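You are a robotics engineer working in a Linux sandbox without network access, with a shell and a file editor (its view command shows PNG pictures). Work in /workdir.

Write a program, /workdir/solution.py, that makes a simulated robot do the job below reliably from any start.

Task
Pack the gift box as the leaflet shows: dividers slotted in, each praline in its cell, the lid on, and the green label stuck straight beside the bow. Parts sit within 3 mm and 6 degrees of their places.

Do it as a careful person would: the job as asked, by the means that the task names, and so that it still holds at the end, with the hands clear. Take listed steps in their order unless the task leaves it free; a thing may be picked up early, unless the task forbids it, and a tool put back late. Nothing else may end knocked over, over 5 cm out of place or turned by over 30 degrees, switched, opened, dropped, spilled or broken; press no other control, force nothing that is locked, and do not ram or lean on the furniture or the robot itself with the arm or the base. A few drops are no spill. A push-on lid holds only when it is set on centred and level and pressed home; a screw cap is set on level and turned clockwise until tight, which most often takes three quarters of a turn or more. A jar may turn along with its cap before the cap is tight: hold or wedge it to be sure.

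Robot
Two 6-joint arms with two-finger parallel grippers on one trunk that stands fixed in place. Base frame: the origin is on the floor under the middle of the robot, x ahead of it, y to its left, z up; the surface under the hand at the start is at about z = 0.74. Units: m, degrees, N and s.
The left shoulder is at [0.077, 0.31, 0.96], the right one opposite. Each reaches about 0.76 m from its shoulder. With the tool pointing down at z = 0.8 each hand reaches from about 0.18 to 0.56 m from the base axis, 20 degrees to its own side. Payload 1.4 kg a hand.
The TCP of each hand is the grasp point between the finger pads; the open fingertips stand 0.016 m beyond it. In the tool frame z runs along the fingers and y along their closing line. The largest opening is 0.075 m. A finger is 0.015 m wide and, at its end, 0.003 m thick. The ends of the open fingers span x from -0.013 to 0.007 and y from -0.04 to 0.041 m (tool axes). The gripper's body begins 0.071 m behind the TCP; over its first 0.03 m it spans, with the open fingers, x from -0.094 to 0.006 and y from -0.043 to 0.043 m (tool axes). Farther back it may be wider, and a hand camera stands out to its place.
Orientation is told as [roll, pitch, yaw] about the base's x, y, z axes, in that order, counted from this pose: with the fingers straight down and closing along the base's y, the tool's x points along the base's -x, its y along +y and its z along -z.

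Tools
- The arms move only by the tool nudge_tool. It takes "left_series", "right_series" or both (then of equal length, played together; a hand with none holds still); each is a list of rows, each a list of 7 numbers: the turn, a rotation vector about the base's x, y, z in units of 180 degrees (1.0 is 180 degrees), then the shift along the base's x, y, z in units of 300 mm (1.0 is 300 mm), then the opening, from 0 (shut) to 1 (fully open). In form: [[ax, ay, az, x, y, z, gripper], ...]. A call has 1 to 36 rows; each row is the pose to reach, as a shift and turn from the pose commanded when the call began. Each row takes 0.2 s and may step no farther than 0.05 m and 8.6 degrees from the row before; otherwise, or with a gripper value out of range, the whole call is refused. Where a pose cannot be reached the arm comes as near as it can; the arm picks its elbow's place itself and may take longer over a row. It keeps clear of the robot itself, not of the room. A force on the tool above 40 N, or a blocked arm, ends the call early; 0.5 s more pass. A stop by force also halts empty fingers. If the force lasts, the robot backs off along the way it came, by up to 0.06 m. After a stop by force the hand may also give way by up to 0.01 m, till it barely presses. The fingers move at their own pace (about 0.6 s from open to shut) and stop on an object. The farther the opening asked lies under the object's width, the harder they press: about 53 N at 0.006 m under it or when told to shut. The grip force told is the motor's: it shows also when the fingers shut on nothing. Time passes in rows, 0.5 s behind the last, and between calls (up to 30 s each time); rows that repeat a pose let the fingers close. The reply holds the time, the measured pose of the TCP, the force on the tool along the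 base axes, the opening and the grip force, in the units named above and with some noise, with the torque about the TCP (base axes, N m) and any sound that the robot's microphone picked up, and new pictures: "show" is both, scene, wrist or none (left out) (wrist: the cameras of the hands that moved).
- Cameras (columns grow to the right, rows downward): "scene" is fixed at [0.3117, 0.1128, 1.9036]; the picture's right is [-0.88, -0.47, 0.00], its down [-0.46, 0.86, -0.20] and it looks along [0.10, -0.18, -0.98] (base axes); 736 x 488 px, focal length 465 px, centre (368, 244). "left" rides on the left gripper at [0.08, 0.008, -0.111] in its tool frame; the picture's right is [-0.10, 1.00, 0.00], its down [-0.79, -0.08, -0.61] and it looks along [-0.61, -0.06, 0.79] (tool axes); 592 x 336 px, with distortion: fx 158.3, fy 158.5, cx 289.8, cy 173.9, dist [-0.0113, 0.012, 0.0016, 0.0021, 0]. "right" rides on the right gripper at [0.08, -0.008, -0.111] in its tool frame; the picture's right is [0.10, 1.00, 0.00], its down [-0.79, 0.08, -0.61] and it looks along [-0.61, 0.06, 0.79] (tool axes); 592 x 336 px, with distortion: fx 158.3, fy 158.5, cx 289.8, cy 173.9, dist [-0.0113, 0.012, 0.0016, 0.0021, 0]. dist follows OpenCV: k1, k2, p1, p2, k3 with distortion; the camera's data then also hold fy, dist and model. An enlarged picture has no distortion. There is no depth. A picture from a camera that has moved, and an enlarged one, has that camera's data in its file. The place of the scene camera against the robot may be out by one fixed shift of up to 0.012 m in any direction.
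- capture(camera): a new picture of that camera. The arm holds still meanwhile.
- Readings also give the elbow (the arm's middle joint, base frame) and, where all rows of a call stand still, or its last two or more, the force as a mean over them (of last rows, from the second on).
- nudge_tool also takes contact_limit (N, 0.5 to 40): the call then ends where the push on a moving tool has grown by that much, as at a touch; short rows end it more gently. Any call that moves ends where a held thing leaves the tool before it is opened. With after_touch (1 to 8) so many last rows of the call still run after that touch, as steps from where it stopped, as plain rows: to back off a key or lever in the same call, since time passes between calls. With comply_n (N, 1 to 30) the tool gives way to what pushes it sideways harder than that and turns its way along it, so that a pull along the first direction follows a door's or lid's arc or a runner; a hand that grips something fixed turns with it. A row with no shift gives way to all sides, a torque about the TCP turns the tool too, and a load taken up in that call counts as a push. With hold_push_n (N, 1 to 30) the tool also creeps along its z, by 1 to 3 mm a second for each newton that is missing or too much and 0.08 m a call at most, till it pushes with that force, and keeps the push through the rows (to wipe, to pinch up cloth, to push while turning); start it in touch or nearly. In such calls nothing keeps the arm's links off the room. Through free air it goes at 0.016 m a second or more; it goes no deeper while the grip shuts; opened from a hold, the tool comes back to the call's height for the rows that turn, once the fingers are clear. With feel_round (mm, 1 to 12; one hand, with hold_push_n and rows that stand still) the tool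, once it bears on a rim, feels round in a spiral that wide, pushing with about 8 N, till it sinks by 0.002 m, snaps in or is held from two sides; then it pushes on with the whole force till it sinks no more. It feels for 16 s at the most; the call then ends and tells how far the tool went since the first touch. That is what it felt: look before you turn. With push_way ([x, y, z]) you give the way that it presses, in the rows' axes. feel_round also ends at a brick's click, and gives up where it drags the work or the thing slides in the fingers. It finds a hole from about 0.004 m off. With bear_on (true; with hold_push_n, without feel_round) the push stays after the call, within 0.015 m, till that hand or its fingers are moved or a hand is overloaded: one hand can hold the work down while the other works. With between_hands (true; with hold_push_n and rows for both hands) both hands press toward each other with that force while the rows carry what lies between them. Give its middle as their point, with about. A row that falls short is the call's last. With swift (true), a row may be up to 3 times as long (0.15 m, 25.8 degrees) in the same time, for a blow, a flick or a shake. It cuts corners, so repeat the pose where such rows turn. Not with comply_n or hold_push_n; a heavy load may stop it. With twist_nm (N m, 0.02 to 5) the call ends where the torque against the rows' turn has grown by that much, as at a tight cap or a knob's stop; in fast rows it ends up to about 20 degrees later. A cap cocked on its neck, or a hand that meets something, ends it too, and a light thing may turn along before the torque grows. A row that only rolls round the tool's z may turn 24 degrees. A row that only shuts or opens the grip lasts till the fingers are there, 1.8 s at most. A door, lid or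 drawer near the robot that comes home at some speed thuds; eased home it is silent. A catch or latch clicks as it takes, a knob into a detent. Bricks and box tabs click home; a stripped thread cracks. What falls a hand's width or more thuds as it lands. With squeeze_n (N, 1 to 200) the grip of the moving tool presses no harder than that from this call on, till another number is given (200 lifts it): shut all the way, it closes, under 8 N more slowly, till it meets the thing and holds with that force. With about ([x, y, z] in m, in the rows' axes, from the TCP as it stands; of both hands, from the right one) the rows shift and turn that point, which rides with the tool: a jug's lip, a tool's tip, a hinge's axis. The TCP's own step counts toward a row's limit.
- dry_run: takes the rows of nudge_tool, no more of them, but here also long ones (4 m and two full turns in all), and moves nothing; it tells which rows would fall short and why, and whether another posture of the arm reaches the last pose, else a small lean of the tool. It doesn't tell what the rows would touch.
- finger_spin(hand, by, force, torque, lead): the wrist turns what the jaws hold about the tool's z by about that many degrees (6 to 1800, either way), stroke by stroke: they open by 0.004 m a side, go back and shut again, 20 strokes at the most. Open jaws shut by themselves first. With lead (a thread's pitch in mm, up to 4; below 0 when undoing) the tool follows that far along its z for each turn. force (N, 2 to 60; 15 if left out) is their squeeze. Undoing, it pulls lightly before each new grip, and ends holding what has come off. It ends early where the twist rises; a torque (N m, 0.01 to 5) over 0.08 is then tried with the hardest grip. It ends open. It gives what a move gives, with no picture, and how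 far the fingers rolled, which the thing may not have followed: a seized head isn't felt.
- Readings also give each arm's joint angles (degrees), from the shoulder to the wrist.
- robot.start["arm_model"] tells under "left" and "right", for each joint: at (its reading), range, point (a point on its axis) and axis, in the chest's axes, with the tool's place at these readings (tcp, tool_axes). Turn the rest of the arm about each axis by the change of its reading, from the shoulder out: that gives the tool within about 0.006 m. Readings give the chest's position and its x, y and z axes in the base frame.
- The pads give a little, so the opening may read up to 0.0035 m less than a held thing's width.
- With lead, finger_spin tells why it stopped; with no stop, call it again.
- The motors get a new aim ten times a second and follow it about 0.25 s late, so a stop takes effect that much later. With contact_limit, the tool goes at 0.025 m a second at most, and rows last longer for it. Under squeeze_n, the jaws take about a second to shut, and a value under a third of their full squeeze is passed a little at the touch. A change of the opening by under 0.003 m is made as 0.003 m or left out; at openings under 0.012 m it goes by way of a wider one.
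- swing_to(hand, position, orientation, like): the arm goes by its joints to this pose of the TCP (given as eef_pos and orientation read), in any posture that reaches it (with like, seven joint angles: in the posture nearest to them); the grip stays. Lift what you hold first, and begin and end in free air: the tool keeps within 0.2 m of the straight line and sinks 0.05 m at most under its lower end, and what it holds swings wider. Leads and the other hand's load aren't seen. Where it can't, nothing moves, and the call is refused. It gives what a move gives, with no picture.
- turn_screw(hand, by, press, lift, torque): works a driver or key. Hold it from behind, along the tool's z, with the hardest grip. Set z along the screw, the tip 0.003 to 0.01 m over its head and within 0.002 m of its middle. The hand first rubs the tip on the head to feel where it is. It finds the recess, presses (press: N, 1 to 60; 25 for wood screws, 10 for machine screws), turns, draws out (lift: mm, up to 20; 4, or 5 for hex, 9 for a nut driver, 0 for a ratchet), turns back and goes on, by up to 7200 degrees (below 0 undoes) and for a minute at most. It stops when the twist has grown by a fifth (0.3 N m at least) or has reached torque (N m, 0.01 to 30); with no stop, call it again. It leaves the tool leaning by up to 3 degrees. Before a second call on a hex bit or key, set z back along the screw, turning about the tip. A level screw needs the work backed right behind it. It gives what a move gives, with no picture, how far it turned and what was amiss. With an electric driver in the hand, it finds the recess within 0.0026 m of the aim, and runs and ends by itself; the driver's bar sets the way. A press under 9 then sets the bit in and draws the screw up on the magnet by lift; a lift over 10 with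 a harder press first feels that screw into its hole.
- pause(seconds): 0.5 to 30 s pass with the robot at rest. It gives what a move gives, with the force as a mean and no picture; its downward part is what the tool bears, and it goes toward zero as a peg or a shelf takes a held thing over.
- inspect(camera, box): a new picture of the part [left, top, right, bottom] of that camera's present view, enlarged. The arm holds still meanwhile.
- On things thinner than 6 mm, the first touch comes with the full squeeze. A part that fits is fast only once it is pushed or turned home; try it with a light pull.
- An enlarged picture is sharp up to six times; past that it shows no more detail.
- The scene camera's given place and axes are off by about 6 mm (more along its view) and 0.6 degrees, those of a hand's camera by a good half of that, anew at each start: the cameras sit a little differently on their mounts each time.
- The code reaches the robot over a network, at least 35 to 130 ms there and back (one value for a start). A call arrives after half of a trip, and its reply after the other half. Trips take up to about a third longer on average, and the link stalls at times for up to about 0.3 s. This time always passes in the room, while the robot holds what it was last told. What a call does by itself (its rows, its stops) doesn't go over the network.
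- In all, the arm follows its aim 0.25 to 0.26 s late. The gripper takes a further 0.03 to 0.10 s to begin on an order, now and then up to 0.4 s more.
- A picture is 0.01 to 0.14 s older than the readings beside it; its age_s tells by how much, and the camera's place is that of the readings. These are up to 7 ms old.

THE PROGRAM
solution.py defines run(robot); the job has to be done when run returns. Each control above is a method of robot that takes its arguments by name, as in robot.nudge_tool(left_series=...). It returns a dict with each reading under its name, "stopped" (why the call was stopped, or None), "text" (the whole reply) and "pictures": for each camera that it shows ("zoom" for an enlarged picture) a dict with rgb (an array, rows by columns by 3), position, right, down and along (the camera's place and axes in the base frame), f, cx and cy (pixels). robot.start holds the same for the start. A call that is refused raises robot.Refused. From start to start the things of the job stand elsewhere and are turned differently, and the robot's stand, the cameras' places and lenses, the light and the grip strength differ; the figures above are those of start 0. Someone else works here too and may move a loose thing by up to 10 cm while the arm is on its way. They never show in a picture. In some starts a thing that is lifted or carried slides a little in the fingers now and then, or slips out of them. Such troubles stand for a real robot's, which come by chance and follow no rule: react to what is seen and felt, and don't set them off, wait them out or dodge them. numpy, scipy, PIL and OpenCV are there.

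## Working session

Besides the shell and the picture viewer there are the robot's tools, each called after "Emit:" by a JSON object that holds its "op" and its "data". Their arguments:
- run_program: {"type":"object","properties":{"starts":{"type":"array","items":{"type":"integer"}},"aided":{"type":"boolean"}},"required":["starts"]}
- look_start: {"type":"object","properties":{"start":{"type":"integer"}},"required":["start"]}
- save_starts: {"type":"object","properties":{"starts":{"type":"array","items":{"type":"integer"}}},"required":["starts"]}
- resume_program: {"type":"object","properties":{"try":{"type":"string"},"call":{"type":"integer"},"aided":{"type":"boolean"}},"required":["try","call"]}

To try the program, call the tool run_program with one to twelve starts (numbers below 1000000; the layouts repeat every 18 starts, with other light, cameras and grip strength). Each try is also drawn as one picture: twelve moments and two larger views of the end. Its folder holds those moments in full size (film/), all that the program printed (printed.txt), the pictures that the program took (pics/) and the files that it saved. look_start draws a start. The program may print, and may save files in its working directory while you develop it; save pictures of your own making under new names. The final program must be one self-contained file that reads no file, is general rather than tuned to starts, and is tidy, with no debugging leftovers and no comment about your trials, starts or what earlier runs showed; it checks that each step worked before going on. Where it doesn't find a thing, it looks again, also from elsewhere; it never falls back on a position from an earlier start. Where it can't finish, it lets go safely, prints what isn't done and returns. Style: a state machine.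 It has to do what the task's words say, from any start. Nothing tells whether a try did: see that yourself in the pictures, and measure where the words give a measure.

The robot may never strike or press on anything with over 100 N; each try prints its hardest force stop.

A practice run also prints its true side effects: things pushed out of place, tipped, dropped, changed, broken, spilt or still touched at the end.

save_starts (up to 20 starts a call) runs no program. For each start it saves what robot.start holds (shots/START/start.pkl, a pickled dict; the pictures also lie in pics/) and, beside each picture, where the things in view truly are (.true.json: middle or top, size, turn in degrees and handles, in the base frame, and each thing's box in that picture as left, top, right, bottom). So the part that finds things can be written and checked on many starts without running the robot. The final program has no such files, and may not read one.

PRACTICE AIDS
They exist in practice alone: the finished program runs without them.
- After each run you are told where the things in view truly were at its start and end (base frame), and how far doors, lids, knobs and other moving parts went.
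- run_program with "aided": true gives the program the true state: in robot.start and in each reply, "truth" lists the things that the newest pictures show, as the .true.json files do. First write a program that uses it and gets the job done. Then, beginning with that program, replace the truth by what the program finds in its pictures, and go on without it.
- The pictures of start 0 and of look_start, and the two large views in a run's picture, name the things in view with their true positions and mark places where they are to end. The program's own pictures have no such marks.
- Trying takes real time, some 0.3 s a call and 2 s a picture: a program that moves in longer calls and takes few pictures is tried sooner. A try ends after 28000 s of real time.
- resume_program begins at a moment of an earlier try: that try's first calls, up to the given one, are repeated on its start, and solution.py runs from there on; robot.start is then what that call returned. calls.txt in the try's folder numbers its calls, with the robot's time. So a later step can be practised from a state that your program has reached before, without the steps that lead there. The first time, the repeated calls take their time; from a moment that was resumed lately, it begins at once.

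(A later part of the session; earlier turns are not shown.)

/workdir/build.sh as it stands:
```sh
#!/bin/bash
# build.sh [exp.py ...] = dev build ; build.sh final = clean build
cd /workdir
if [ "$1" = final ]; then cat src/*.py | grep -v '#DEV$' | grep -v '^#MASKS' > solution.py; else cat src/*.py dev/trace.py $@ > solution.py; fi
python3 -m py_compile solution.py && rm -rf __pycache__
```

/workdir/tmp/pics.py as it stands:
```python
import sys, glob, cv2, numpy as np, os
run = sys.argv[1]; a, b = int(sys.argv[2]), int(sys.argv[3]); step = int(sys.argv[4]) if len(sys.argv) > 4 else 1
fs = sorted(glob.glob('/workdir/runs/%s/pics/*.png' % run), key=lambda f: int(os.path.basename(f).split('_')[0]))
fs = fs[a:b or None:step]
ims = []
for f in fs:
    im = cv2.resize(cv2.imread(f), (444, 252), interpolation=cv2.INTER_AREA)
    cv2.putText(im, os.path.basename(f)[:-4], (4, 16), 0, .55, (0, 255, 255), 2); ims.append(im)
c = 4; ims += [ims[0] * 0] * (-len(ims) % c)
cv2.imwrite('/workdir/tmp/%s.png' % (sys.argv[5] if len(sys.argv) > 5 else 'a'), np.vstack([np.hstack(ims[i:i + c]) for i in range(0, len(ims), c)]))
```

```bash
cd /workdir && grep -v "settle\|measure box\|TEXT\|look at\|opened\|STATE choose\|STATE check" runs/091_start562/log.txt | cut -c1-170 | head -110
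```

```text
[634] STATE take_lid 1321.7 0
[644] DISPLACED 1 white nut -5.5 0
[647] check white nut [-0.5, 0.4, -1.6, 0.0, 0.0, -0.0] ('TRUE', [0.2, 1.0], 0, -22)
[647] STATE take_lid 1343.6 24
[656] DISPLACED 2 square milk 6.5 -2
[659] check square milk [6.3, -1.5, 0.1, 0.0, 0.0, 179.6] ('TRUE', [7.0, -0.3], 0, 0)
[659] STATE centre_praline 1368.9 49
[666] sweep from [-0.6, 3.5, -2.9, -0.1, 0.1, -0.1] 0.0321
[670] swept [0.5, 2.1, -3.1, -0.4, -0.2, 0.0] 0.0282
[672] cell height 2.871509713216036 0.0 0.0282 ('TRUE', [4.2, -0.5], 0, 0)
[673] SETBACK the fingers do not get into the cell
[673] STATE recover 1393.8 82
[680] check square milk [3.2, -0.6, 0.6, 0.0, 0.0, -0.1] ('TRUE', [4.3, -0.4], 0, 0)
[680] STATE centre_praline 1406.0 91
[685] sweep from [-0.4, 0.7, -3.4, 0.4, 0.1, 0.3] 0.0323
[689] swept [-0.3, 0.1, -3.4, 0.1, -0.1, 0.0] 0.0264
[691] cell height 0.7476784943573067 0.0 0.0264 ('TRUE', [0.2, -1.6], 0, 0)
[692] pinch 0.0235
[692] in cell [-1.0, 0.5, 0.8, -0.1, 0.0, -0.1]
[698] check square milk [-0.2, -0.3, 1.0, 0.0, 0.0, 179.9] ('TRUE', [0.5, -0.2], 0, 0)
[698] STATE take_lid 1438.7 126
[705] DISPLACED 4 green pistachio 6 1.5
[708] check green pistachio [6.4, 2.1, -0.3, 0.0, 0.0, -0.3] 
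[708] STATE centre_praline 1460.5 144
[714] sweep from [-0.9, 3.6, -3.3, -0.0, 0.1, -0.0] 0.0325
[717] swept [0.2, 0.2, -3.3, -0.0, -0.1, -0.0] 0.0265
[718] cell height -0.3727183487906016 -0.0 0.0265 
[719] pinch 0.0236
[719] in cell [0.1, 0.4, -0.4, 0.2, -0.1, -0.1]
[729] check green pistachio [0.6, 1.1, -0.7, 0.0, 0.0, 0.0] 
[729] STATE take_lid 1497.5 188
[740] DISPLACED 10 white nut 5.5 0
[743] check white nut [5.9, -1.1, 3.6, 0.0, 0.0, 120.2] ('TRUE', [5.7, 0.4], 0, -12)
[743] STATE centre_praline 1521.5 213
[748] sweep from [0.3, 3.7, -3.3, -0.0, 0.1, -0.0] 0.0326
[752] swept [2.1, 0.8, -3.6, -0.0, 0.2, -0.0] 0.0287
[753] cell height 0.3550794689822778 -0.0 0.0287 ('TRUE', [0.4, -0.4], 0, -14)
[754] pinch 0.0262
[754] in cell [-1.0, -1.2, 0.5, -0.5, 0.2, -0.1]
[762] check white nut [-0.4, 1.4, -2.7, 0.0, 0.0, -0.0] ('TRUE', [-0.1, 0.5], 0, -14)
[762] STATE take_lid 1548.1 239
[771] DISPLACED 0 dark dome 5 0
[774] check dark dome [3.6, 0.4, 1.6, 0.0, 0.0, 0.0] ('TRUE', [4.0, 1.4], 0, 10)
[774] STATE centre_praline 1569.8 258
[780] sweep from [-0.6, 2.9, -3.8, -0.2, -0.1, -0.0] 0.0292
[784] swept [-0.2, 0.9, -3.8, 0.1, -0.1, 0.1] 0.0235
[786] cell height 1.0055440878627975 0.0007 0.0236 ('TRUE', [1.2, 1.9], 0, 9)
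[787] pinch 0.0223
[787] in cell [0.3, -0.5, 1.0, -0.1, 0.2, 0.2]
[794] check dark dome [0.2, 1.0, 1.4, 0.0, 0.0, 0.0] ('TRUE', [0.6, 1.1], 0, 9)
[794] STATE take_lid 1606.5 294
[803] DISPLACED 3 pink fluted -5.5 0
[806] check pink fluted [-5.1, -0.6, 0.4, 0.0, 0.0, -0.0] ('TRUE', [-4.6, -0.7], 0, -15)
[806] STATE centre_praline 1631.2 316
[814] sweep from [-0.4, -3.0, -3.6, -0.0, -0.1, -0.0] 0.0303
[817] swept [0.2, -0.3, -3.6, -0.2, 0.5, -0.0] 0.0274
[819] cell height -0.5259682129361565 -0.0 0.0274 ('TRUE', [-0.1, -0.5], 0, -17)
[820] pinch 0.0236
[820] in cell [-0.2, -0.6, -0.5, 0.4, -0.3, 0.1]
[826] check pink fluted [-0.6, 0.0, 0.8, 0.0, 0.0, -0.0] ('TRUE', [-0.1, -0.5], 0, -17)
[826] STATE take_lid 1667.9 354
```

```bash
cd /workdir && rm -f dev/resume.txt && ./build.sh && cp solution.py keep/dev_092.py && ./build.sh final && cp solution.py keep/final_092.py && python3 tmp/lint.py | head -20; awk 'length > 120 {print FILENAME": "FNR}' solution.py; grep -n "DEV\|LOG(" solution.py | head; md5sum solution.py
```

```text
unused def run
undefined top image
undefined top frame
undefined top radius
undefined top points
0 0 0
c620ee1efd638fb86e71344e8241b041  solution.py
```

Emit:
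{"op": "run_program", "data": {"starts": [577,578,587,588,589,590,591,592,593,594,595,596]}}

```text
start 577: the program ran to its end; ended at 1453 s after 717 calls; force stops 0; side effects: none; picture: runs/092_start577/film.png
truly, at the start (base frame, m): praline box middle [0.471, -0.16, 0.756], turned -101.0 degrees; long divider middle [0.596, -0.452, 0.752], turned -70.0 degrees; short divider middle [0.484, -0.386, 0.752], turned 20.0 degrees; short divider middle [0.501, -0.433, 0.752], turned 20.0 degrees; short divider middle [0.517, -0.48, 0.752], turned 20.0 degrees; short divider middle [0.534, -0.527, 0.752], turned 20.0 degrees; short divider middle [0.551, -0.574, 0.752], turned 20.0 degrees; dark dome praline middle [0.472, 0.08, 0.756], turned -135.0 degrees; dark dome praline middle [0.29, -0.074, 0.751], turned 72.0 degrees; white nut praline middle [0.61, 0.2, 0.754], turned -92.0 degrees; white nut praline middle [0.613, 0.155, 0.754], turned 115.0 degrees; square milk praline middle [0.326, 0.325, 0.75], turned -8.0 degrees; square milk praline middle [0.379, 0.106, 0.75], turned -80.0 degrees; pink fluted praline middle [0.549, 0.088, 0.756], turned -92.0 degrees; pink fluted praline middle [0.554, 0.017, 0.756], turned -124.0 degrees; green pistachio praline middle [0.606, 0.086, 0.755], turned -92.0 degrees
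truly, at the end (base frame, m): praline box middle [0.353, -0.21, 0.756], turned 160.0 degrees; long divider middle [0.353, -0.209, 0.753], turned -20.0 degrees; short divider middle [0.427, -0.237, 0.753], turned 70.0 degrees; short divider middle [0.389, -0.223, 0.753], turned 70.0 degrees; short divider middle [0.352, -0.21, 0.753], turned 70.0 degrees; short divider middle [0.316, -0.196, 0.753], turned 70.0 degrees; short divider middle [0.279, -0.182, 0.752], turned 70.0 degrees; dark dome praline middle [0.269, -0.158, 0.755], turned -141.0 degrees; dark dome praline middle [0.437, -0.261, 0.756], turned 82.0 degrees; white nut praline middle [0.4, -0.249, 0.754], turned -82.0 degrees; white nut praline middle [0.305, -0.171, 0.753], turned 95.0 degrees; square milk praline middle [0.363, -0.235, 0.755], turned -20.0 degrees; square milk praline middle [0.341, -0.185, 0.755], turned 160.0 degrees; pink fluted praline middle [0.327, -0.221, 0.755], turned -97.0 degrees; pink fluted praline middle [0.377, -0.198, 0.756], turned -130.0 degrees; green pistachio praline middle [0.291, -0.206, 0.755], turned -140.0 degrees
The gift box is packed.

start 578: the program ran to its end; ended at 1798 s after 851 calls; force stops 0; side effects: none; picture: runs/092_start578/film.png
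truly, at the start (base frame, m): praline box middle [0.491, -0.157, 0.756], turned -99.0 degrees; long divider middle [0.539, -0.466, 0.752], turned -107.0 degrees; short divider middle [0.489, -0.346, 0.752], turned -17.0 degrees; short divider middle [0.474, -0.394, 0.752], turned -17.0 degrees; short divider middle [0.46, -0.441, 0.752], turned -17.0 degrees; short divider middle [0.445, -0.489, 0.752], turned -17.0 degrees; short divider middle [0.43, -0.537, 0.752], turned -17.0 degrees; dark dome praline middle [0.434, 0.109, 0.751], turned 94.0 degrees; dark dome praline middle [0.526, 0.072, 0.756], turned 143.0 degrees; white nut praline middle [0.721, 0.277, 0.749], turned 19.0 degrees; white nut praline middle [0.768, 0.198, 0.749], turned 100.0 degrees; square milk praline middle [0.635, 0.284, 0.75], turned 56.0 degrees; square milk praline middle [0.549, 0.162, 0.755], turned -99.0 degrees; pink fluted praline middle [0.577, 0.103, 0.756], turned -123.0 degrees; pink fluted praline middle [0.595, 0.044, 0.756], turned -90.0 degrees; green pistachio praline middle [0.652, 0.102, 0.755], turned -90.0 degrees
truly, at the end (base frame, m): praline box middle [0.367, -0.157, 0.756], turned 148.0 degrees; long divider middle [0.367, -0.157, 0.753], turned 148.0 degrees; short divider middle [0.434, -0.198, 0.753], turned 58.0 degrees; short divider middle [0.401, -0.177, 0.753], turned 58.0 degrees; short divider middle [0.367, -0.157, 0.753], turned 58.0 degrees; short divider middle [0.333, -0.136, 0.752], turned 58.0 degrees; short divider middle [0.3, -0.116, 0.752], turned 58.0 degrees; dark dome praline middle [0.439, -0.224, 0.756], turned 76.0 degrees; dark dome praline middle [0.293, -0.089, 0.755], turned 126.0 degrees; white nut praline middle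 [0.407, -0.203, 0.754], turned -26.0 degrees; white nut praline middle [0.328, -0.109, 0.753], turned 41.0 degrees; square milk praline middle [0.361, -0.128, 0.755], turned -31.0 degrees; square milk praline middle [0.373, -0.184, 0.755], turned 148.0 degrees; pink fluted praline middle [0.34, -0.163, 0.755], turned -138.0 degrees; pink fluted praline middle [0.393, -0.15, 0.756], turned -107.0 degrees; green pistachio praline middle [0.308, -0.143, 0.755], turned -151.0 degrees
The gift box is packed.

start 587: the program ran to its end; ended at 1550 s after 765 calls; force stops 0; side effects: none; picture: runs/092_start587/film.png
truly, at the start (base frame, m): praline box middle [0.399, -0.184, 0.756], turned -180.0 degrees; long divider middle [0.509, -0.476, 0.752], turned -80.0 degrees; short divider middle [0.411, -0.391, 0.752], turned 10.0 degrees; short divider middle [0.419, -0.44, 0.752], turned 10.0 degrees; short divider middle [0.427, -0.49, 0.752], turned 10.0 degrees; short divider middle [0.436, -0.539, 0.752], turned 10.0 degrees; short divider middle [0.444, -0.588, 0.752], turned 10.0 degrees; dark dome praline middle [0.396, 0.129, 0.751], turned -46.0 degrees; dark dome praline middle [0.41, -0.063, 0.751], turned 126.0 degrees; white nut praline middle [0.661, 0.192, 0.754], turned -108.0 degrees; white nut praline middle [0.644, 0.138, 0.754], turned -108.0 degrees; square milk praline middle [0.324, 0.164, 0.75], turned -145.0 degrees; square milk praline middle [0.383, 0.226, 0.75], turned -33.0 degrees; pink fluted praline middle [0.572, 0.101, 0.756], turned -108.0 degrees; pink fluted praline middle [0.555, 0.037, 0.756], turned -25.0 degrees; green pistachio praline middle [0.627, 0.083, 0.755], turned -108.0 degrees
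truly, at the end (base frame, m): praline box middle [0.366, -0.167, 0.756], turned 150.0 degrees; long divider middle [0.366, -0.167, 0.753], turned -30.0 degrees; short divider middle [0.434, -0.206, 0.753], turned 60.0 degrees; short divider middle [0.4, -0.188, 0.753], turned 60.0 degrees; short divider middle [0.367, -0.168, 0.753], turned 60.0 degrees; short divider middle [0.332, -0.148, 0.753], turned 60.0 degrees; short divider middle [0.298, -0.128, 0.752], turned 60.0 degrees; dark dome praline middle [0.44, -0.232, 0.756], turned -61.0 degrees; dark dome praline middle [0.293, -0.101, 0.755], turned 155.0 degrees; white nut praline middle [0.407, -0.212, 0.754], turned -138.0 degrees; white nut praline middle [0.326, -0.122, 0.754], turned -140.0 degrees; square milk praline middle [0.374, -0.194, 0.755], turned 150.0 degrees; square milk praline middle [0.36, -0.141, 0.755], turned -30.0 degrees; pink fluted praline middle [0.34, -0.174, 0.755], turned -123.0 degrees; pink fluted praline middle [0.392, -0.16, 0.756], turned -39.0 degrees; green pistachio praline middle [0.305, -0.156, 0.755], turned -150.0 degrees
The gift box is packed.

start 588: the program ran to its end; ended at 1552 s after 778 calls; force stops 0; side effects: none; picture: runs/092_start588/film.png
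truly, at the start (base frame, m): praline box middle [0.402, -0.098, 0.756], turned 82.0 degrees; long divider middle [0.476, -0.4, 0.752], turned -72.0 degrees; short divider middle [0.366, -0.331, 0.752], turned 18.0 degrees; short divider middle [0.382, -0.378, 0.752], turned 18.0 degrees; short divider middle [0.397, -0.426, 0.752], turned 18.0 degrees; short divider middle [0.413, -0.474, 0.752], turned 18.0 degrees; short divider middle [0.428, -0.521, 0.752], turned 18.0 degrees; dark dome praline middle [0.396, 0.12, 0.756], turned 143.0 degrees; dark dome praline middle [0.378, 0.061, 0.754], turned -57.0 degrees; white nut praline middle [0.725, 0.238, 0.749], turned 97.0 degrees; white nut praline middle [0.511, 0.269, 0.752], turned 97.0 degrees; square milk praline middle [0.334, 0.29, 0.754], turned -67.0 degrees; square milk praline middle [0.351, 0.201, 0.755], turned 48.0 degrees; pink fluted praline middle [0.441, 0.164, 0.756], turned -78.0 degrees; pink fluted praline middle [0.435, 0.073, 0.754], turned -98.0 degrees; green pistachio praline middle [0.522, 0.178, 0.755], turned -154.0 degrees
truly, at the end (base frame, m): praline box middle [0.351, -0.138, 0.756], turned -18.0 degrees; long divider middle [0.351, -0.138, 0.753], turned -18.0 degrees; short divider middle [0.426, -0.163, 0.753], turned 72.0 degrees; short divider middle [0.389, -0.15, 0.753], turned 72.0 degrees; short divider middle [0.351, -0.138, 0.753], turned 72.0 degrees; short divider middle [0.314, -0.126, 0.753], turned 72.0 degrees; short divider middle [0.277, -0.113, 0.752], turned 72.0 degrees; dark dome praline middle [0.436, -0.187, 0.756], turned 138.0 degrees; dark dome praline middle [0.265, -0.09, 0.755], turned 4.0 degrees; white nut praline middle [0.303,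 -0.102, 0.753], turned 77.0 degrees; white nut praline middle [0.4, -0.173, 0.754], turned 79.0 degrees; square milk praline middle [0.339, -0.113, 0.755], turned -18.0 degrees; square milk praline middle [0.364, -0.162, 0.755], turned -18.0 degrees; pink fluted praline middle [0.325, -0.151, 0.755], turned -85.0 degrees; pink fluted praline middle [0.377, -0.126, 0.756], turned -28.0 degrees; green pistachio praline middle [0.29, -0.137, 0.755], turned 162.0 degrees
The gift box is packed.

start 589: the program ran to its end; ended at 1572 s after 764 calls; force stops 0; side effects: none; picture: runs/092_start589/film.png
truly, at the start (base frame, m): praline box middle [0.435, -0.001, 0.756], turned -26.0 degrees; long divider middle [0.616, -0.327, 0.752], turned -94.0 degrees; short divider middle [0.539, -0.222, 0.752], turned -4.0 degrees; short divider middle [0.536, -0.272, 0.752], turned -4.0 degrees; short divider middle [0.533, -0.321, 0.752], turned -4.0 degrees; short divider middle [0.53, -0.371, 0.752], turned -4.0 degrees; short divider middle [0.527, -0.421, 0.752], turned -4.0 degrees; dark dome praline middle [0.421, 0.243, 0.751], turned 61.0 degrees; dark dome praline middle [0.393, 0.15, 0.751], turned 163.0 degrees; white nut praline middle [0.685, 0.385, 0.749], turned 125.0 degrees; white nut praline middle [0.668, 0.291, 0.749], turned 8.0 degrees; square milk praline middle [0.354, 0.475, 0.75], turned -49.0 degrees; square milk praline middle [0.488, 0.308, 0.755], turned -90.0 degrees; pink fluted praline middle [0.545, 0.251, 0.756], turned -90.0 degrees; pink fluted praline middle [0.545, 0.194, 0.756], turned -90.0 degrees; green pistachio praline middle [0.602, 0.252, 0.755], turned -90.0 degrees
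truly, at the end (base frame, m): praline box middle [0.347, -0.15, 0.756], turned -10.0 degrees; long divider middle [0.347, -0.15, 0.753], turned 170.0 degrees; short divider middle [0.425, -0.163, 0.753], turned 80.0 degrees; short divider middle [0.386, -0.157, 0.753], turned 80.0 degrees; short divider middle [0.347, -0.15, 0.753], turned 80.0 degrees; short divider middle [0.309, -0.143, 0.753], turned 80.0 degrees; short divider middle [0.27, -0.136, 0.752], turned 80.0 degrees; dark dome praline middle [0.44, -0.185, 0.756], turned 51.0 degrees; dark dome praline middle [0.255, -0.115, 0.755], turned 168.0 degrees; white nut praline middle [0.294, -0.12, 0.753], turned 99.0 degrees; white nut praline middle [0.402, -0.179, 0.754], turned -17.0 degrees; square milk praline middle [0.363, -0.173, 0.755], turned 170.0 degrees; square milk praline middle [0.331, -0.127, 0.755], turned 170.0 degrees; pink fluted praline middle [0.369, -0.134, 0.756], turned -55.0 degrees; pink fluted praline middle [0.325, -0.167, 0.755], turned -101.0 degrees; green pistachio praline middle [0.286, -0.16, 0.755], turned -131.0 degrees
The gift box is packed.

start 590: the program ran to its end; ended at 1563 s after 769 calls; force stops 0; side effects: none; picture: runs/092_start590/film.png
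truly, at the start (base frame, m): praline box middle [0.378, -0.089, 0.756], turned 118.0 degrees; long divider middle [0.607, -0.366, 0.752], turned -89.0 degrees; short divider middle [0.522, -0.267, 0.752], turned 1.0 degrees; short divider middle [0.523, -0.317, 0.752], turned 1.0 degrees; short divider middle [0.524, -0.367, 0.752], turned 1.0 degrees; short divider middle [0.524, -0.417, 0.752], turned 1.0 degrees; short divider middle [0.525, -0.467, 0.752], turned 1.0 degrees; dark dome praline middle [0.452, 0.206, 0.754], turned -141.0 degrees; dark dome praline middle [0.38, 0.086, 0.751], turned 20.0 degrees; white nut praline middle [0.602, 0.315, 0.754], turned -90.0 degrees; white nut praline middle [0.694, 0.299, 0.749], turned 42.0 degrees; square milk praline middle [0.313, 0.351, 0.75], turned -155.0 degrees; square milk praline middle [0.372, 0.167, 0.75], turned -166.0 degrees; pink fluted praline middle [0.545, 0.201, 0.756], turned -90.0 degrees; pink fluted praline middle [0.496, 0.156, 0.756], turned -23.0 degrees; green pistachio praline middle [0.688, 0.218, 0.75], turned -50.0 degrees
truly, at the end (base frame, m): praline box middle [0.351, -0.134, 0.756], turned 159.0 degrees; long divider middle [0.351, -0.134, 0.753], turned 159.0 degrees; short divider middle [0.425, -0.163, 0.753], turned 69.0 degrees; short divider middle [0.388, -0.148, 0.753], turned 69.0 degrees; short divider middle [0.352, -0.134, 0.753], turned 69.0 degrees; short divider middle [0.315, -0.12, 0.753], turned 69.0 degrees; short divider middle [0.279, -0.105, 0.752], turned 69.0 degrees; dark dome praline middle [0.267, -0.081, 0.755], turned 176.0 degrees; dark dome praline middle [0.434, -0.187, 0.756], turned 28.0 degrees; white nut praline middle [0.398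, -0.172, 0.754], turned 174.0 degrees; white nut praline middle [0.304, -0.094, 0.753], turned 22.0 degrees; square milk praline middle [0.363, -0.159, 0.755], turned 159.0 degrees; square milk praline middle [0.34, -0.108, 0.755], turned 159.0 degrees; pink fluted praline middle [0.375, -0.123, 0.756], turned -111.0 degrees; pink fluted praline middle [0.325, -0.145, 0.755], turned -30.0 degrees; green pistachio praline middle [0.413, -0.136, 0.755], turned -81.0 degrees
The gift box is packed.

start 591: the program ran to its end; ended at 1581 s after 780 calls; force stops 0; side effects: none; picture: runs/092_start591/film.png
truly, at the start (base frame, m): praline box middle [0.331, -0.112, 0.755], turned 100.0 degrees; long divider middle [0.587, -0.415, 0.752], turned -82.0 degrees; short divider middle [0.49, -0.328, 0.752], turned 8.0 degrees; short divider middle [0.497, -0.377, 0.752], turned 8.0 degrees; short divider middle [0.505, -0.427, 0.752], turned 8.0 degrees; short divider middle [0.512, -0.476, 0.752], turned 8.0 degrees; short divider middle [0.519, -0.526, 0.752], turned 8.0 degrees; dark dome praline middle [0.489, 0.139, 0.756], turned 20.0 degrees; dark dome praline middle [0.489, 0.065, 0.755], turned 77.0 degrees; white nut praline middle [0.676, 0.187, 0.749], turned -27.0 degrees; white nut praline middle [0.595, 0.183, 0.754], turned 159.0 degrees; square milk praline middle [0.469, 0.287, 0.755], turned 67.0 degrees; square milk praline middle [0.467, 0.196, 0.755], turned -33.0 degrees; pink fluted praline middle [0.545, 0.152, 0.756], turned -90.0 degrees; pink fluted praline middle [0.547, 0.057, 0.753], turned -83.0 degrees; green pistachio praline middle [0.675, 0.087, 0.75], turned 143.0 degrees
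truly, at the end (base frame, m): praline box middle [0.363, -0.146, 0.756], turned -32.0 degrees; long divider middle [0.363, -0.146, 0.753], turned 148.0 degrees; short divider middle [0.43, -0.187, 0.753], turned 58.0 degrees; short divider middle [0.397, -0.167, 0.753], turned 58.0 degrees; short divider middle [0.363, -0.147, 0.753], turned 58.0 degrees; short divider middle [0.33, -0.126, 0.753], turned 58.0 degrees; short divider middle [0.296, -0.105, 0.752], turned 58.0 degrees; dark dome praline middle [0.435, -0.214, 0.756], turned 4.0 degrees; dark dome praline middle [0.292, -0.079, 0.755], turned 122.0 degrees; white nut praline middle [0.322, -0.099, 0.754], turned -59.0 degrees; white nut praline middle [0.402, -0.193, 0.754], turned 128.0 degrees; square milk praline middle [0.37, -0.174, 0.755], turned 148.0 degrees; square milk praline middle [0.357, -0.119, 0.755], turned -32.0 degrees; pink fluted praline middle [0.335, -0.152, 0.755], turned -121.0 degrees; pink fluted praline middle [0.39, -0.14, 0.756], turned -53.0 degrees; green pistachio praline middle [0.424, -0.16, 0.755], turned 88.0 degrees
The gift box is packed.

start 592: the program ran to its end; ended at 1663 s after 814 calls; force stops 0; side effects: none; picture: runs/092_start592/film.png
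truly, at the start (base frame, m): praline box middle [0.408, -0.129, 0.756], turned 69.0 degrees; long divider middle [0.616, -0.45, 0.752], turned -103.0 degrees; short divider middle [0.557, -0.334, 0.752], turned -13.0 degrees; short divider middle [0.546, -0.383, 0.752], turned -13.0 degrees; short divider middle [0.535, -0.432, 0.752], turned -13.0 degrees; short divider middle [0.524, -0.48, 0.752], turned -13.0 degrees; short divider middle [0.513, -0.529, 0.752], turned -13.0 degrees; dark dome praline middle [0.317, 0.089, 0.751], turned -177.0 degrees; dark dome praline middle [0.409, 0.109, 0.751], turned 171.0 degrees; white nut praline middle [0.634, 0.258, 0.752], turned 169.0 degrees; white nut praline middle [0.602, 0.208, 0.754], turned -90.0 degrees; square milk praline middle [0.474, 0.34, 0.75], turned -159.0 degrees; square milk praline middle [0.483, 0.228, 0.755], turned 82.0 degrees; pink fluted praline middle [0.545, 0.152, 0.756], turned -90.0 degrees; pink fluted praline middle [0.553, 0.067, 0.755], turned -29.0 degrees; green pistachio praline middle [0.602, 0.152, 0.755], turned -90.0 degrees
truly, at the end (base frame, m): praline box middle [0.366, -0.16, 0.756], turned -30.0 degrees; long divider middle [0.366, -0.16, 0.753], turned 150.0 degrees; short divider middle [0.433, -0.199, 0.753], turned 60.0 degrees; short divider middle [0.4, -0.18, 0.753], turned 60.0 degrees; short divider middle [0.366, -0.16, 0.753], turned 61.0 degrees; short divider middle [0.332, -0.14, 0.753], turned 60.0 degrees; short divider middle [0.298, -0.122, 0.752], turned 60.0 degrees; dark dome praline middle [0.292, -0.096, 0.755], turned 156.0 degrees; dark dome praline middle [0.44, -0.224, 0.756], turned 127.0 degrees; white nut praline middle [0.325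, -0.114, 0.754], turned 135.0 degrees; white nut praline middle [0.406, -0.205, 0.754], turned -149.0 degrees; square milk praline middle [0.374, -0.186, 0.755], turned 150.0 degrees; square milk praline middle [0.358, -0.133, 0.755], turned -30.0 degrees; pink fluted praline middle [0.338, -0.167, 0.755], turned -149.0 degrees; pink fluted praline middle [0.391, -0.152, 0.756], turned -25.0 degrees; green pistachio praline middle [0.306, -0.148, 0.755], turned -149.0 degrees
The gift box is packed.

start 593: the program ran to its end; ended at 1530 s after 757 calls; force stops 0; side effects: none; picture: runs/092_start593/film.png
truly, at the start (base frame, m): praline box middle [0.411, -0.224, 0.756], turned 152.0 degrees; long divider middle [0.529, -0.532, 0.752], turned -107.0 degrees; short divider middle [0.48, -0.411, 0.752], turned -17.0 degrees; short divider middle [0.465, -0.459, 0.752], turned -17.0 degrees; short divider middle [0.45, -0.507, 0.752], turned -17.0 degrees; short divider middle [0.435, -0.555, 0.752], turned -17.0 degrees; short divider middle [0.42, -0.602, 0.752], turned -17.0 degrees; dark dome praline middle [0.466, 0.017, 0.755], turned -38.0 degrees; dark dome praline middle [0.418, -0.038, 0.751], turned -14.0 degrees; white nut praline middle [0.618, 0.151, 0.754], turned -94.0 degrees; white nut praline middle [0.619, 0.106, 0.754], turned 177.0 degrees; square milk praline middle [0.445, 0.292, 0.75], turned -12.0 degrees; square milk praline middle [0.372, 0.13, 0.75], turned 76.0 degrees; pink fluted praline middle [0.554, 0.041, 0.756], turned -94.0 degrees; pink fluted praline middle [0.527, -0.027, 0.756], turned -74.0 degrees; green pistachio praline middle [0.611, 0.037, 0.755], turned -94.0 degrees
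truly, at the end (base frame, m): praline box middle [0.354, -0.163, 0.756], turned 149.0 degrees; long divider middle [0.354, -0.163, 0.753], turned 149.0 degrees; short divider middle [0.421, -0.203, 0.753], turned 59.0 degrees; short divider middle [0.387, -0.184, 0.753], turned 59.0 degrees; short divider middle [0.354, -0.163, 0.753], turned 58.0 degrees; short divider middle [0.32, -0.143, 0.753], turned 59.0 degrees; short divider middle [0.287, -0.122, 0.752], turned 59.0 degrees; dark dome praline middle [0.28, -0.095, 0.755], turned -67.0 degrees; dark dome praline middle [0.426, -0.23, 0.756], turned 0.0 degrees; white nut praline middle [0.394, -0.209, 0.754], turned -93.0 degrees; white nut praline middle [0.314, -0.115, 0.753], turned 160.0 degrees; square milk praline middle [0.361, -0.19, 0.755], turned -31.0 degrees; square milk praline middle [0.347, -0.137, 0.755], turned -32.0 degrees; pink fluted praline middle [0.381, -0.156, 0.756], turned -110.0 degrees; pink fluted praline middle [0.327, -0.171, 0.755], turned -45.0 degrees; green pistachio praline middle [0.294, -0.149, 0.755], turned -151.0 degrees
The gift box is packed.

start 594: the program ran to its end; ended at 1558 s after 761 calls; force stops 0; side effects: none; picture: runs/092_start594/film.png
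truly, at the start (base frame, m): praline box middle [0.352, -0.109, 0.756], turned -53.0 degrees; long divider middle [0.544, -0.491, 0.752], turned -93.0 degrees; short divider middle [0.467, -0.386, 0.752], turned -3.0 degrees; short divider middle [0.464, -0.436, 0.752], turned -3.0 degrees; short divider middle [0.461, -0.486, 0.752], turned -3.0 degrees; short divider middle [0.458, -0.536, 0.752], turned -3.0 degrees; short divider middle [0.455, -0.586, 0.752], turned -3.0 degrees; dark dome praline middle [0.376, 0.103, 0.751], turned 37.0 degrees; dark dome praline middle [0.525, 0.045, 0.756], turned -93.0 degrees; white nut praline middle [0.628, 0.233, 0.754], turned 90.0 degrees; white nut praline middle [0.66, 0.162, 0.754], turned 39.0 degrees; square milk praline middle [0.435, 0.242, 0.75], turned 81.0 degrees; square milk praline middle [0.324, 0.145, 0.75], turned -130.0 degrees; pink fluted praline middle [0.582, 0.065, 0.756], turned 94.0 degrees; pink fluted praline middle [0.529, -0.089, 0.752], turned -64.0 degrees; green pistachio praline middle [0.642, 0.096, 0.755], turned -93.0 degrees
truly, at the end (base frame, m): praline box middle [0.364, -0.162, 0.756], turned -31.0 degrees; long divider middle [0.364, -0.162, 0.753], turned 149.0 degrees; short divider middle [0.43, -0.203, 0.753], turned 59.0 degrees; short divider middle [0.397, -0.182, 0.753], turned 59.0 degrees; short divider middle [0.363, -0.162, 0.753], turned 59.0 degrees; short divider middle [0.33, -0.143, 0.753], turned 59.0 degrees; short divider middle [0.297, -0.121, 0.752], turned 59.0 degrees; dark dome praline middle [0.437, -0.23, 0.756], turned 22.0 degrees; dark dome praline middle [0.29, -0.095, 0.755], turned -110.0 degrees; white nut praline middle [0.404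, -0.209, 0.754], turned 60.0 degrees; white nut praline middle [0.324, -0.116, 0.754], turned 9.0 degrees; square milk praline middle [0.358, -0.136, 0.755], turned -32.0 degrees; square milk praline middle [0.37, -0.189, 0.755], turned 149.0 degrees; pink fluted praline middle [0.392, -0.155, 0.756], turned 79.0 degrees; pink fluted praline middle [0.336, -0.169, 0.755], turned -33.0 degrees; green pistachio praline middle [0.304, -0.148, 0.755], turned -153.0 degrees
The gift box is packed.

start 595: the program ran to its end; ended at 1655 s after 808 calls; force stops 0; side effects: none; picture: runs/092_start595/film.png
truly, at the start (base frame, m): praline box middle [0.471, -0.16, 0.756], turned -101.0 degrees; long divider middle [0.596, -0.452, 0.752], turned -70.0 degrees; short divider middle [0.484, -0.386, 0.752], turned 20.0 degrees; short divider middle [0.501, -0.433, 0.752], turned 20.0 degrees; short divider middle [0.517, -0.48, 0.752], turned 20.0 degrees; short divider middle [0.534, -0.527, 0.752], turned 20.0 degrees; short divider middle [0.551, -0.574, 0.752], turned 20.0 degrees; dark dome praline middle [0.472, 0.08, 0.756], turned -135.0 degrees; dark dome praline middle [0.29, -0.074, 0.751], turned 72.0 degrees; white nut praline middle [0.61, 0.2, 0.754], turned -92.0 degrees; white nut praline middle [0.613, 0.155, 0.754], turned 115.0 degrees; square milk praline middle [0.326, 0.325, 0.75], turned -8.0 degrees; square milk praline middle [0.379, 0.106, 0.75], turned -80.0 degrees; pink fluted praline middle [0.549, 0.088, 0.756], turned -92.0 degrees; pink fluted praline middle [0.554, 0.017, 0.756], turned -124.0 degrees; green pistachio praline middle [0.606, 0.086, 0.755], turned -92.0 degrees
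truly, at the end (base frame, m): praline box middle [0.353, -0.208, 0.756], turned 159.0 degrees; long divider middle [0.353, -0.208, 0.753], turned -21.0 degrees; short divider middle [0.425, -0.237, 0.753], turned 69.0 degrees; short divider middle [0.39, -0.223, 0.753], turned 69.0 degrees; short divider middle [0.353, -0.209, 0.753], turned 69.0 degrees; short divider middle [0.316, -0.194, 0.753], turned 69.0 degrees; short divider middle [0.279, -0.18, 0.752], turned 69.0 degrees; dark dome praline middle [0.27, -0.154, 0.755], turned -142.0 degrees; dark dome praline middle [0.437, -0.262, 0.756], turned 95.0 degrees; white nut praline middle [0.4, -0.247, 0.754], turned -82.0 degrees; white nut praline middle [0.305, -0.169, 0.753], turned 93.0 degrees; square milk praline middle [0.364, -0.234, 0.755], turned -21.0 degrees; square milk praline middle [0.342, -0.183, 0.755], turned 159.0 degrees; pink fluted praline middle [0.329, -0.219, 0.755], turned -98.0 degrees; pink fluted praline middle [0.377, -0.197, 0.756], turned -130.0 degrees; green pistachio praline middle [0.291, -0.204, 0.755], turned -142.0 degrees
The gift box is packed.

start 596: the program ran to its end; ended at 306 s after 180 calls; force stops 0; side effects: none; picture: runs/092_start596/film.png
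truly, at the start (base frame, m): praline box middle [0.491, -0.157, 0.756], turned -99.0 degrees; long divider middle [0.539, -0.466, 0.752], turned -107.0 degrees; short divider middle [0.489, -0.346, 0.752], turned -17.0 degrees; short divider middle [0.474, -0.394, 0.752], turned -17.0 degrees; short divider middle [0.46, -0.441, 0.752], turned -17.0 degrees; short divider middle [0.445, -0.489, 0.752], turned -17.0 degrees; short divider middle [0.43, -0.537, 0.752], turned -17.0 degrees; dark dome praline middle [0.434, 0.109, 0.751], turned 94.0 degrees; dark dome praline middle [0.526, 0.072, 0.756], turned 143.0 degrees; white nut praline middle [0.721, 0.277, 0.749], turned 19.0 degrees; white nut praline middle [0.768, 0.198, 0.749], turned 100.0 degrees; square milk praline middle [0.635, 0.284, 0.75], turned 56.0 degrees; square milk praline middle [0.549, 0.162, 0.755], turned -99.0 degrees; pink fluted praline middle [0.577, 0.103, 0.756], turned -123.0 degrees; pink fluted praline middle [0.595, 0.044, 0.756], turned -90.0 degrees; green pistachio praline middle [0.652, 0.102, 0.755], turned -90.0 degrees
truly, at the end (base frame, m): praline box middle [0.371, -0.155, 0.756], turned 150.0 degrees; long divider middle [0.363, -0.15, 0.766], turned 149.0 degrees; short divider middle [0.489, -0.346, 0.752], turned -17.0 degrees; short divider middle [0.474, -0.393, 0.752], turned -17.0 degrees; short divider middle [0.459, -0.441, 0.752], turned -17.0 degrees; short divider middle [0.445, -0.489, 0.752], turned -17.0 degrees; short divider middle [0.43, -0.537, 0.752], turned -17.0 degrees; dark dome praline middle [0.434, 0.109, 0.751], turned 94.0 degrees; dark dome praline middle [0.526, 0.072, 0.756], turned 143.0 degrees; white nut praline middle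 [0.721, 0.277, 0.749], turned 19.0 degrees; white nut praline middle [0.768, 0.198, 0.749], turned 100.0 degrees; square milk praline middle [0.635, 0.284, 0.75], turned 56.0 degrees; square milk praline middle [0.549, 0.162, 0.755], turned -99.0 degrees; pink fluted praline middle [0.577, 0.103, 0.756], turned -123.0 degrees; pink fluted praline middle [0.595, 0.044, 0.756], turned -90.0 degrees; green pistachio praline middle [0.652, 0.102, 0.755], turned -90.0 degrees
Giving up: the fingers missed the divider
Not done: slot in a divider (6 times), pack a dark dome praline (2 times), pack a white nut praline (2 times), pack a square milk praline (2 times), pack a pink fluted praline (2 times), pack a green pistachio praline (2 times), pack a red dome praline (2 times), put the lid on, stick the label on
```

```bash
cd /workdir && python3 - <<'E'
import glob, os
fs = sorted(glob.glob('/workdir/runs/092_start596/pics/*.png'), key=lambda f: int(os.path.basename(f).split('_')[0]))
print(len(fs), [os.path.basename(f)[:-4] for f in fs])
E
python3 tmp/pics.py 092_start596 -20 0 1 a; awk '$1>=75' runs/092_start596/calls.txt | awk '{printf "%s:%s:%s ", $1,$2,substr($4,1,3)}'; sed -n 219,377p src/h_job.py
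```

```text
37 ['000_scene', '000_left', '000_right', '006_zoom', '008_zoom', '011_zoom', '013_zoom', '016_zoom', '019_zoom', '021_zoom', '024_zoom', '026_zoom', '029_zoom', '031_zoom', '034_zoom', '036_zoom', '047_zoom', '051_zoom', '057_zoom', '059_zoom', '062_zoom', '064_zoom', '067_zoom', '069_zoom', '072_zoom', '076_zoom', '086_zoom', '090_zoom', '100_zoom', '113_zoom', '127_zoom', '138_zoom', '150_zoom', '163_zoom', '174_zoom', '190_zoom', '203_zoom']
75:155.9:nud 76:156.7:swi 77:157.4:swi 78:165.0:nud 79:165.0:ins 80:166.6:nud 81:168.7:nud 82:170.0:nud 83:171.4:nud 84:172.3:nud 85:173.7:nud 86:174.6:nud 87:177.6:nud 88:178.3:swi 89:179.1:swi 90:180.8:nud 91:180.9:ins 92:182.7:nud 93:184.6:nud 94:186.2:nud 95:187.5:nud 96:188.5:nud 97:189.8:nud 98:190.8:nud 99:193.7:nud 100:194.5:swi 101:195.2:swi 102:197.1:nud 103:197.2:ins 104:198.8:nud 105:200.7:nud 106:201.7:nud 107:203.0:nud 108:204.2:nud 109:207.1:nud 110:207.9:swi 111:208.6:swi 112:210.5:nud 113:210.5:ins 114:212.1:nud 115:214.3:nud 116:215.6:nud 117:216.6:nud 118:217.9:nud 119:218.9:nud 120:221.8:nud 121:222.6:swi 122:223.3:swi 123:225.1:nud 124:225.1:ins 125:226.7:nud 126:228.8:nud 127:230.3:nud 128:232.1:nud 129:233.0:nud 130:234.4:nud 131:235.3:nud 132:238.3:nud 133:239.0:swi 134:239.8:swi 135:241.6:nud 136:241.6:ins 137:243.2:nud 138:245.2:nud 139:246.1:nud 140:247.5:nud 141:248.4:nud 142:251.4:nud 143:252.1:swi 144:252.9:swi 145:254.7:nud 146:254.7:ins 147:256.3:nud 148:258.2:nud 149:259.6:nud 150:260.9:nud 151:262.5:nud 152:263.9:nud 153:264.8:nud 154:266.1:nud 155:267.4:nud 156:270.4:nud 157:271.1:swi 158:271.9:swi 159:273.6:nud 160:273.7:ins 161:275.5:nud 162:277.0:nud 163:279.1:nud 164:280.4:nud 165:281.4:nud 166:282.7:nud 167:284.0:nud 168:286.9:nud 169:287.7:swi 170:288.5:swi 171:290.3:nud 172:290.4:ins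 173:292.0:nud 174:293.9:nud 175:295.5:nud 176:296.8:nud 177:298.2:nud 178:299.5:nud 179:300.5:nud 180:306.2:nud     # ------------------------------------------------------------------------ dividers

    def divider_grip(self, divider, rack):
        """The best way to move a divider: (cost, (grip, its place in the box's frame))."""
        arm, box, solids = self.right, self.known[BOX], self.solids(divider)
        spots = (-PITCH / 2, PITCH / 2) if divider is LONG_DIVIDER else (-0.016, -0.012, 0.012, 0.016)
        grips = [(tilt, plate_grip(along, DIVIDER_GRIP, tilt, turn))
                 for along, tilt, turn in product(spots, range(-10, 36, 5), (0, 180))]
        options = [(abs(tilt) / 40 + arm.model.strain(rack @ divider.slot @ grip), grip, divider.place @ rot_z(flip))
                   for tilt, grip in grips for flip in (0, 180)]
        return best_of(options, lambda grip, place: self.cost(arm, box @ place @ grip, GUIDE_OPENING, solids, 0.005))

    def take_divider(self):
        """Draws the next divider out of the rack; a rack that was pulled near is first pushed back with it."""
        arm, divider, rack = self.right, DIVIDERS[len(self.slotted)], self.known[RACK]
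        push_back = self.rack_pulled and divider is not LONG_DIVIDER
        cost, way = self.divider_grip(divider, self.rack_home if push_back else rack)
        LOG("divider", round(cost, 2))  #DEV
        if cost > 2 and push_back:
            self.rack_home = blend(self.rack_home, rack, 0.25)
            raise Setback("the rack cannot be pushed all the way back")
        if cost > 2:
            return self.pull_rack
        grip, place = way
        self.approach(arm, RACK, divider.slot @ grip, PLATE_OPENING)
        pinch(arm, DIVIDER_THICKNESS, "divider")
        if push_back:
            self.slide_rack(self.rack_home)
            self.rack_pulled = False
        self.load = Load(arm, divider, inv(grip), place)
        arm.line(raised(arm.pose, 0.012), step=0.003, free=False)
        return self.show_divider

    def slide_rack(self, goal):
        """Slides the rack by the divider in the fingers. The arm yields to its friction, so it aims further."""
        arm, aim = self.right, self.right.pose
        held = inv(aim) @ self.known[RACK]
        for _ in range(4):
            left = (goal[:3, 3] - self.known[RACK][:3, 3]) * (1, 1, 0)
            LOG("rack left", left * 1e3, arm.readings["right_ft_force"])  #DEV
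            if norm(left) < 0.007:
                break
            aim = pose(left) @ aim
            if gap(aim, pose(left) @ arm.pose)[0] > 0.025:
                break
            arm.line(aim, step=0.005, free=False)
            self.known[RACK] = arm.pose @ held
            self.measure(arm, RACK)
        arm.line(arm.pose, free=False)

    def pull_rack(self):
        """Pulls the rack by a short divider, just far enough to bring the next divider within reach."""
        arm, rack, solids = self.right, level(self.known[RACK]), self.solids(RACK)[1:]
        wanted, *others = DIVIDERS[len(self.slotted):]
        ways = [(other, *self.divider_grip(other, rack)) for other in others]
        grip = cheapest([(cost + 30 * abs(other.slot[1, 3]), other.slot @ way[0]) for other, cost, way in ways if way],
                        lambda _: 0, "reach the rack")
        goals = [(np.hypot(x, y) / 0.1, rack @ shift(x, y))
                 for x, y in product(np.arange(-0.12, -0.02, 0.015), np.arange(-0.06, 0.07, 0.02))]

        def cost(goal):
            return (self.divider_grip(wanted, goal @ shift(0.008))[0] + arm.model.strain(goal @ grip)
                    + crowding(clearance(goal, footprint(RACK), solids), 0.02))
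        goal = cheapest(goals, cost, "bring the rack within reach")
        LOG("pull", V(inv(rack) @ goal))  #DEV
        self.approach(arm, RACK, grip, PLATE_OPENING)
        pinch(arm, DIVIDER_THICKNESS, "divider")
        self.rack_pulled = wanted is LONG_DIVIDER
        self.slide_rack(goal)
        self.let_go(arm, PLATE_OPENING)
        self.measure(arm, RACK)
        return self.choose

    def show_divider(self):
        """The left camera measures from the side how the divider sits in the right hand."""
        arm, eye, load, divider = self.right, self.left, self.load, self.load.thing
        point = np.array(SHOW_POINT)
        sideways = [(0, load.tool(pose(point, UP * (eye.model.azimuth(point) + turn)))) for turn in (-90, 90)]
        self.travel(arm, cheapest(sideways, arm.model.strain, "show a divider"))
        self.travel(eye, eye.facing(point, 64) @ shift(0.035, 0, -0.15), alone=False)
        view = eye.look(apply(load.pose, cuboid(*divider.size)), 0.02)
        plate = track(view, divider.edges, load.pose, (0.01, 0.006, 0.01, 1, 10, 2), (40, 24, 12, 6, 3, 2))
        fingers = track(view, pinching_edges, at(load.tool(plate.pose)[:3, 3], arm.pose),
                        (0.008, 0.0003, 0.008, 0.2, 1, 0.2), (20, 12, 6, 3, 2))
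        grip = inv(plate.pose) @ fingers.pose
        LOG("shown %.2f %.2f" % (plate.share, fingers.share), V(grip @ load.held), V(inv(arm.pose) @ fingers.pose))  #DEV
        if min(plate.share, fingers.share) < 0.5:
            raise Setback("the divider is not seen clearly in the fingers")
        load.held = inv(at(grip[:3, 3] * (1, 0, 1), rot_y(rotation_vector(grip @ load.held)[1]) @ inv(load.held)))
        return self.insert_divider

    def insert_divider(self):
        """Dips one end under the rim, feels the wall with it and slides the divider down into its guides."""
        arm, load, divider = self.right, self.load, self.load.thing
        way = np.sign(apply(inv(load.held), arm.mount[:3, 3])[0])
        outward = -np.sign(apply(inv(self.known[BOX] @ load.goal), arm.model.shoulder)[1])
        rise, dip, clear, press = (14, 5, -7, 4.5) if divider is LONG_DIVIDER else (6.5, 3, -4, 3)

        def tool(push, depth, rise=0, side=0):
            """Millimetres: the leading end's push and depth under the rim, the other end's rise, the side step."""
            end = shift(way * (divider.length / 2 + push / 1e3), outward * side / 1e3, BOX_HEIGHT - FLOOR - depth / 1e3)
            slant = rot_y(way * np.degrees(rise / 1e3 / divider.length))
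            return load.tool(self.known[BOX] @ load.goal @ end @ slant @ shift(-way * divider.length / 2))

        def standing():
            return (inv(self.known[BOX] @ load.goal) @ load.pose)[:3, 3]
        if divider is LONG_DIVIDER:
            self.hover(arm, BOX, lambda: tool(40, -25, rise))
        self.hover(arm, BOX, lambda: tool(clear, -12, rise))
        arm.settle(tool(clear, -5, rise), 0.0008)
        # The arm drifts outward as it lowers the other end. If that end lands on the rim, it pushes further.
        for more in (0, 3, 6):
            arm.line(*(tool(push, dip, rise) for push in (clear, 2.5, press + more / 2)), tool(press + more, 6, 2),
                     step=0.002, free=False)
            self.measure(arm, BOX)
            LOG("hooked", V(inv(self.known[BOX] @ load.goal) @ load.pose), arm.readings["right_ft_force"])  #DEV
            if standing()[2] < 0.0236:
                break
        else:
            raise Setback("a divider does not get under the box's rim")
        push = way * standing()[0] * 1e3 - 0.3
        # Pressing down bends the arm outward, so the divider enters the guides' funnels from the inner side.
        # If it has missed them twice, it tries further to either side.
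        side = (0, 0, 1.2, -1.2)[self.tries[divider] % 4]
        arm.settle(tool(push, 7, side=side - 0.7), 0.0006, 0.001, 4)
        LOG("entered", V(inv(self.known[BOX] @ load.goal) @ load.pose), way, outward)  #DEV
        if standing()[2] > 0.023:
            raise Setback("a divider rests on the box's rim")
        arm.line(tool(push, 12, side=side - 0.7), tool(push, 19, side=side + 0.7), step=0.0008, free=False)
        LOG("swept", V(inv(self.known[BOX] @ load.goal) @ load.pose), arm.readings["right_ft_force"])  #DEV
        for depth, allowed in ((22, 0.008), (30, 0.004)):
            arm.line(tool(push, depth, side=side), step=0.003, free=False)
            LOG("height", V(inv(self.known[BOX] @ load.goal) @ load.pose), arm.readings["right_ft_force"])  #DEV
            if standing()[2] > allowed:
                self.tries[divider] += 1
                room = clearance(tool(push, 26), hand_spheres(DIVIDER_THICKNESS), self.solids(divider))
                LOG("room", room)  #DEV
                if standing()[2] < 0.012 and room < 0.0015 and self.tries[divider] > 1:
                    return self.press_divider
                raise Setback("a divider stands %.0f mm high" % (standing()[2] * 1e3))
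        self.let_go(arm, GUIDE_OPENING)
        self.slotted.append(divider)
        return self.choose

    def press_divider(self):
        """A divider that has slipped lets the fingers meet the box too early. It is taken anew and pressed home."""
        arm, load = self.right, self.load
        grip = load.goal @ inv(load.planned)
        arm.line(arm.pose, free=False)
        self.let_go(arm, GUIDE_OPENING)
        self.slotted.append(load.thing)
        self.approach(arm, BOX, raised(grip, 0.004), PLATE_OPENING)
        pinch(arm, DIVIDER_THICKNESS, "divider")
        arm.line(raised(arm.pose, -0.006), step=0.002, free=False)
        self.let_go(arm, GUIDE_OPENING)
        return self.choose

    # ------------------------------------------------------------------------ pralines
```

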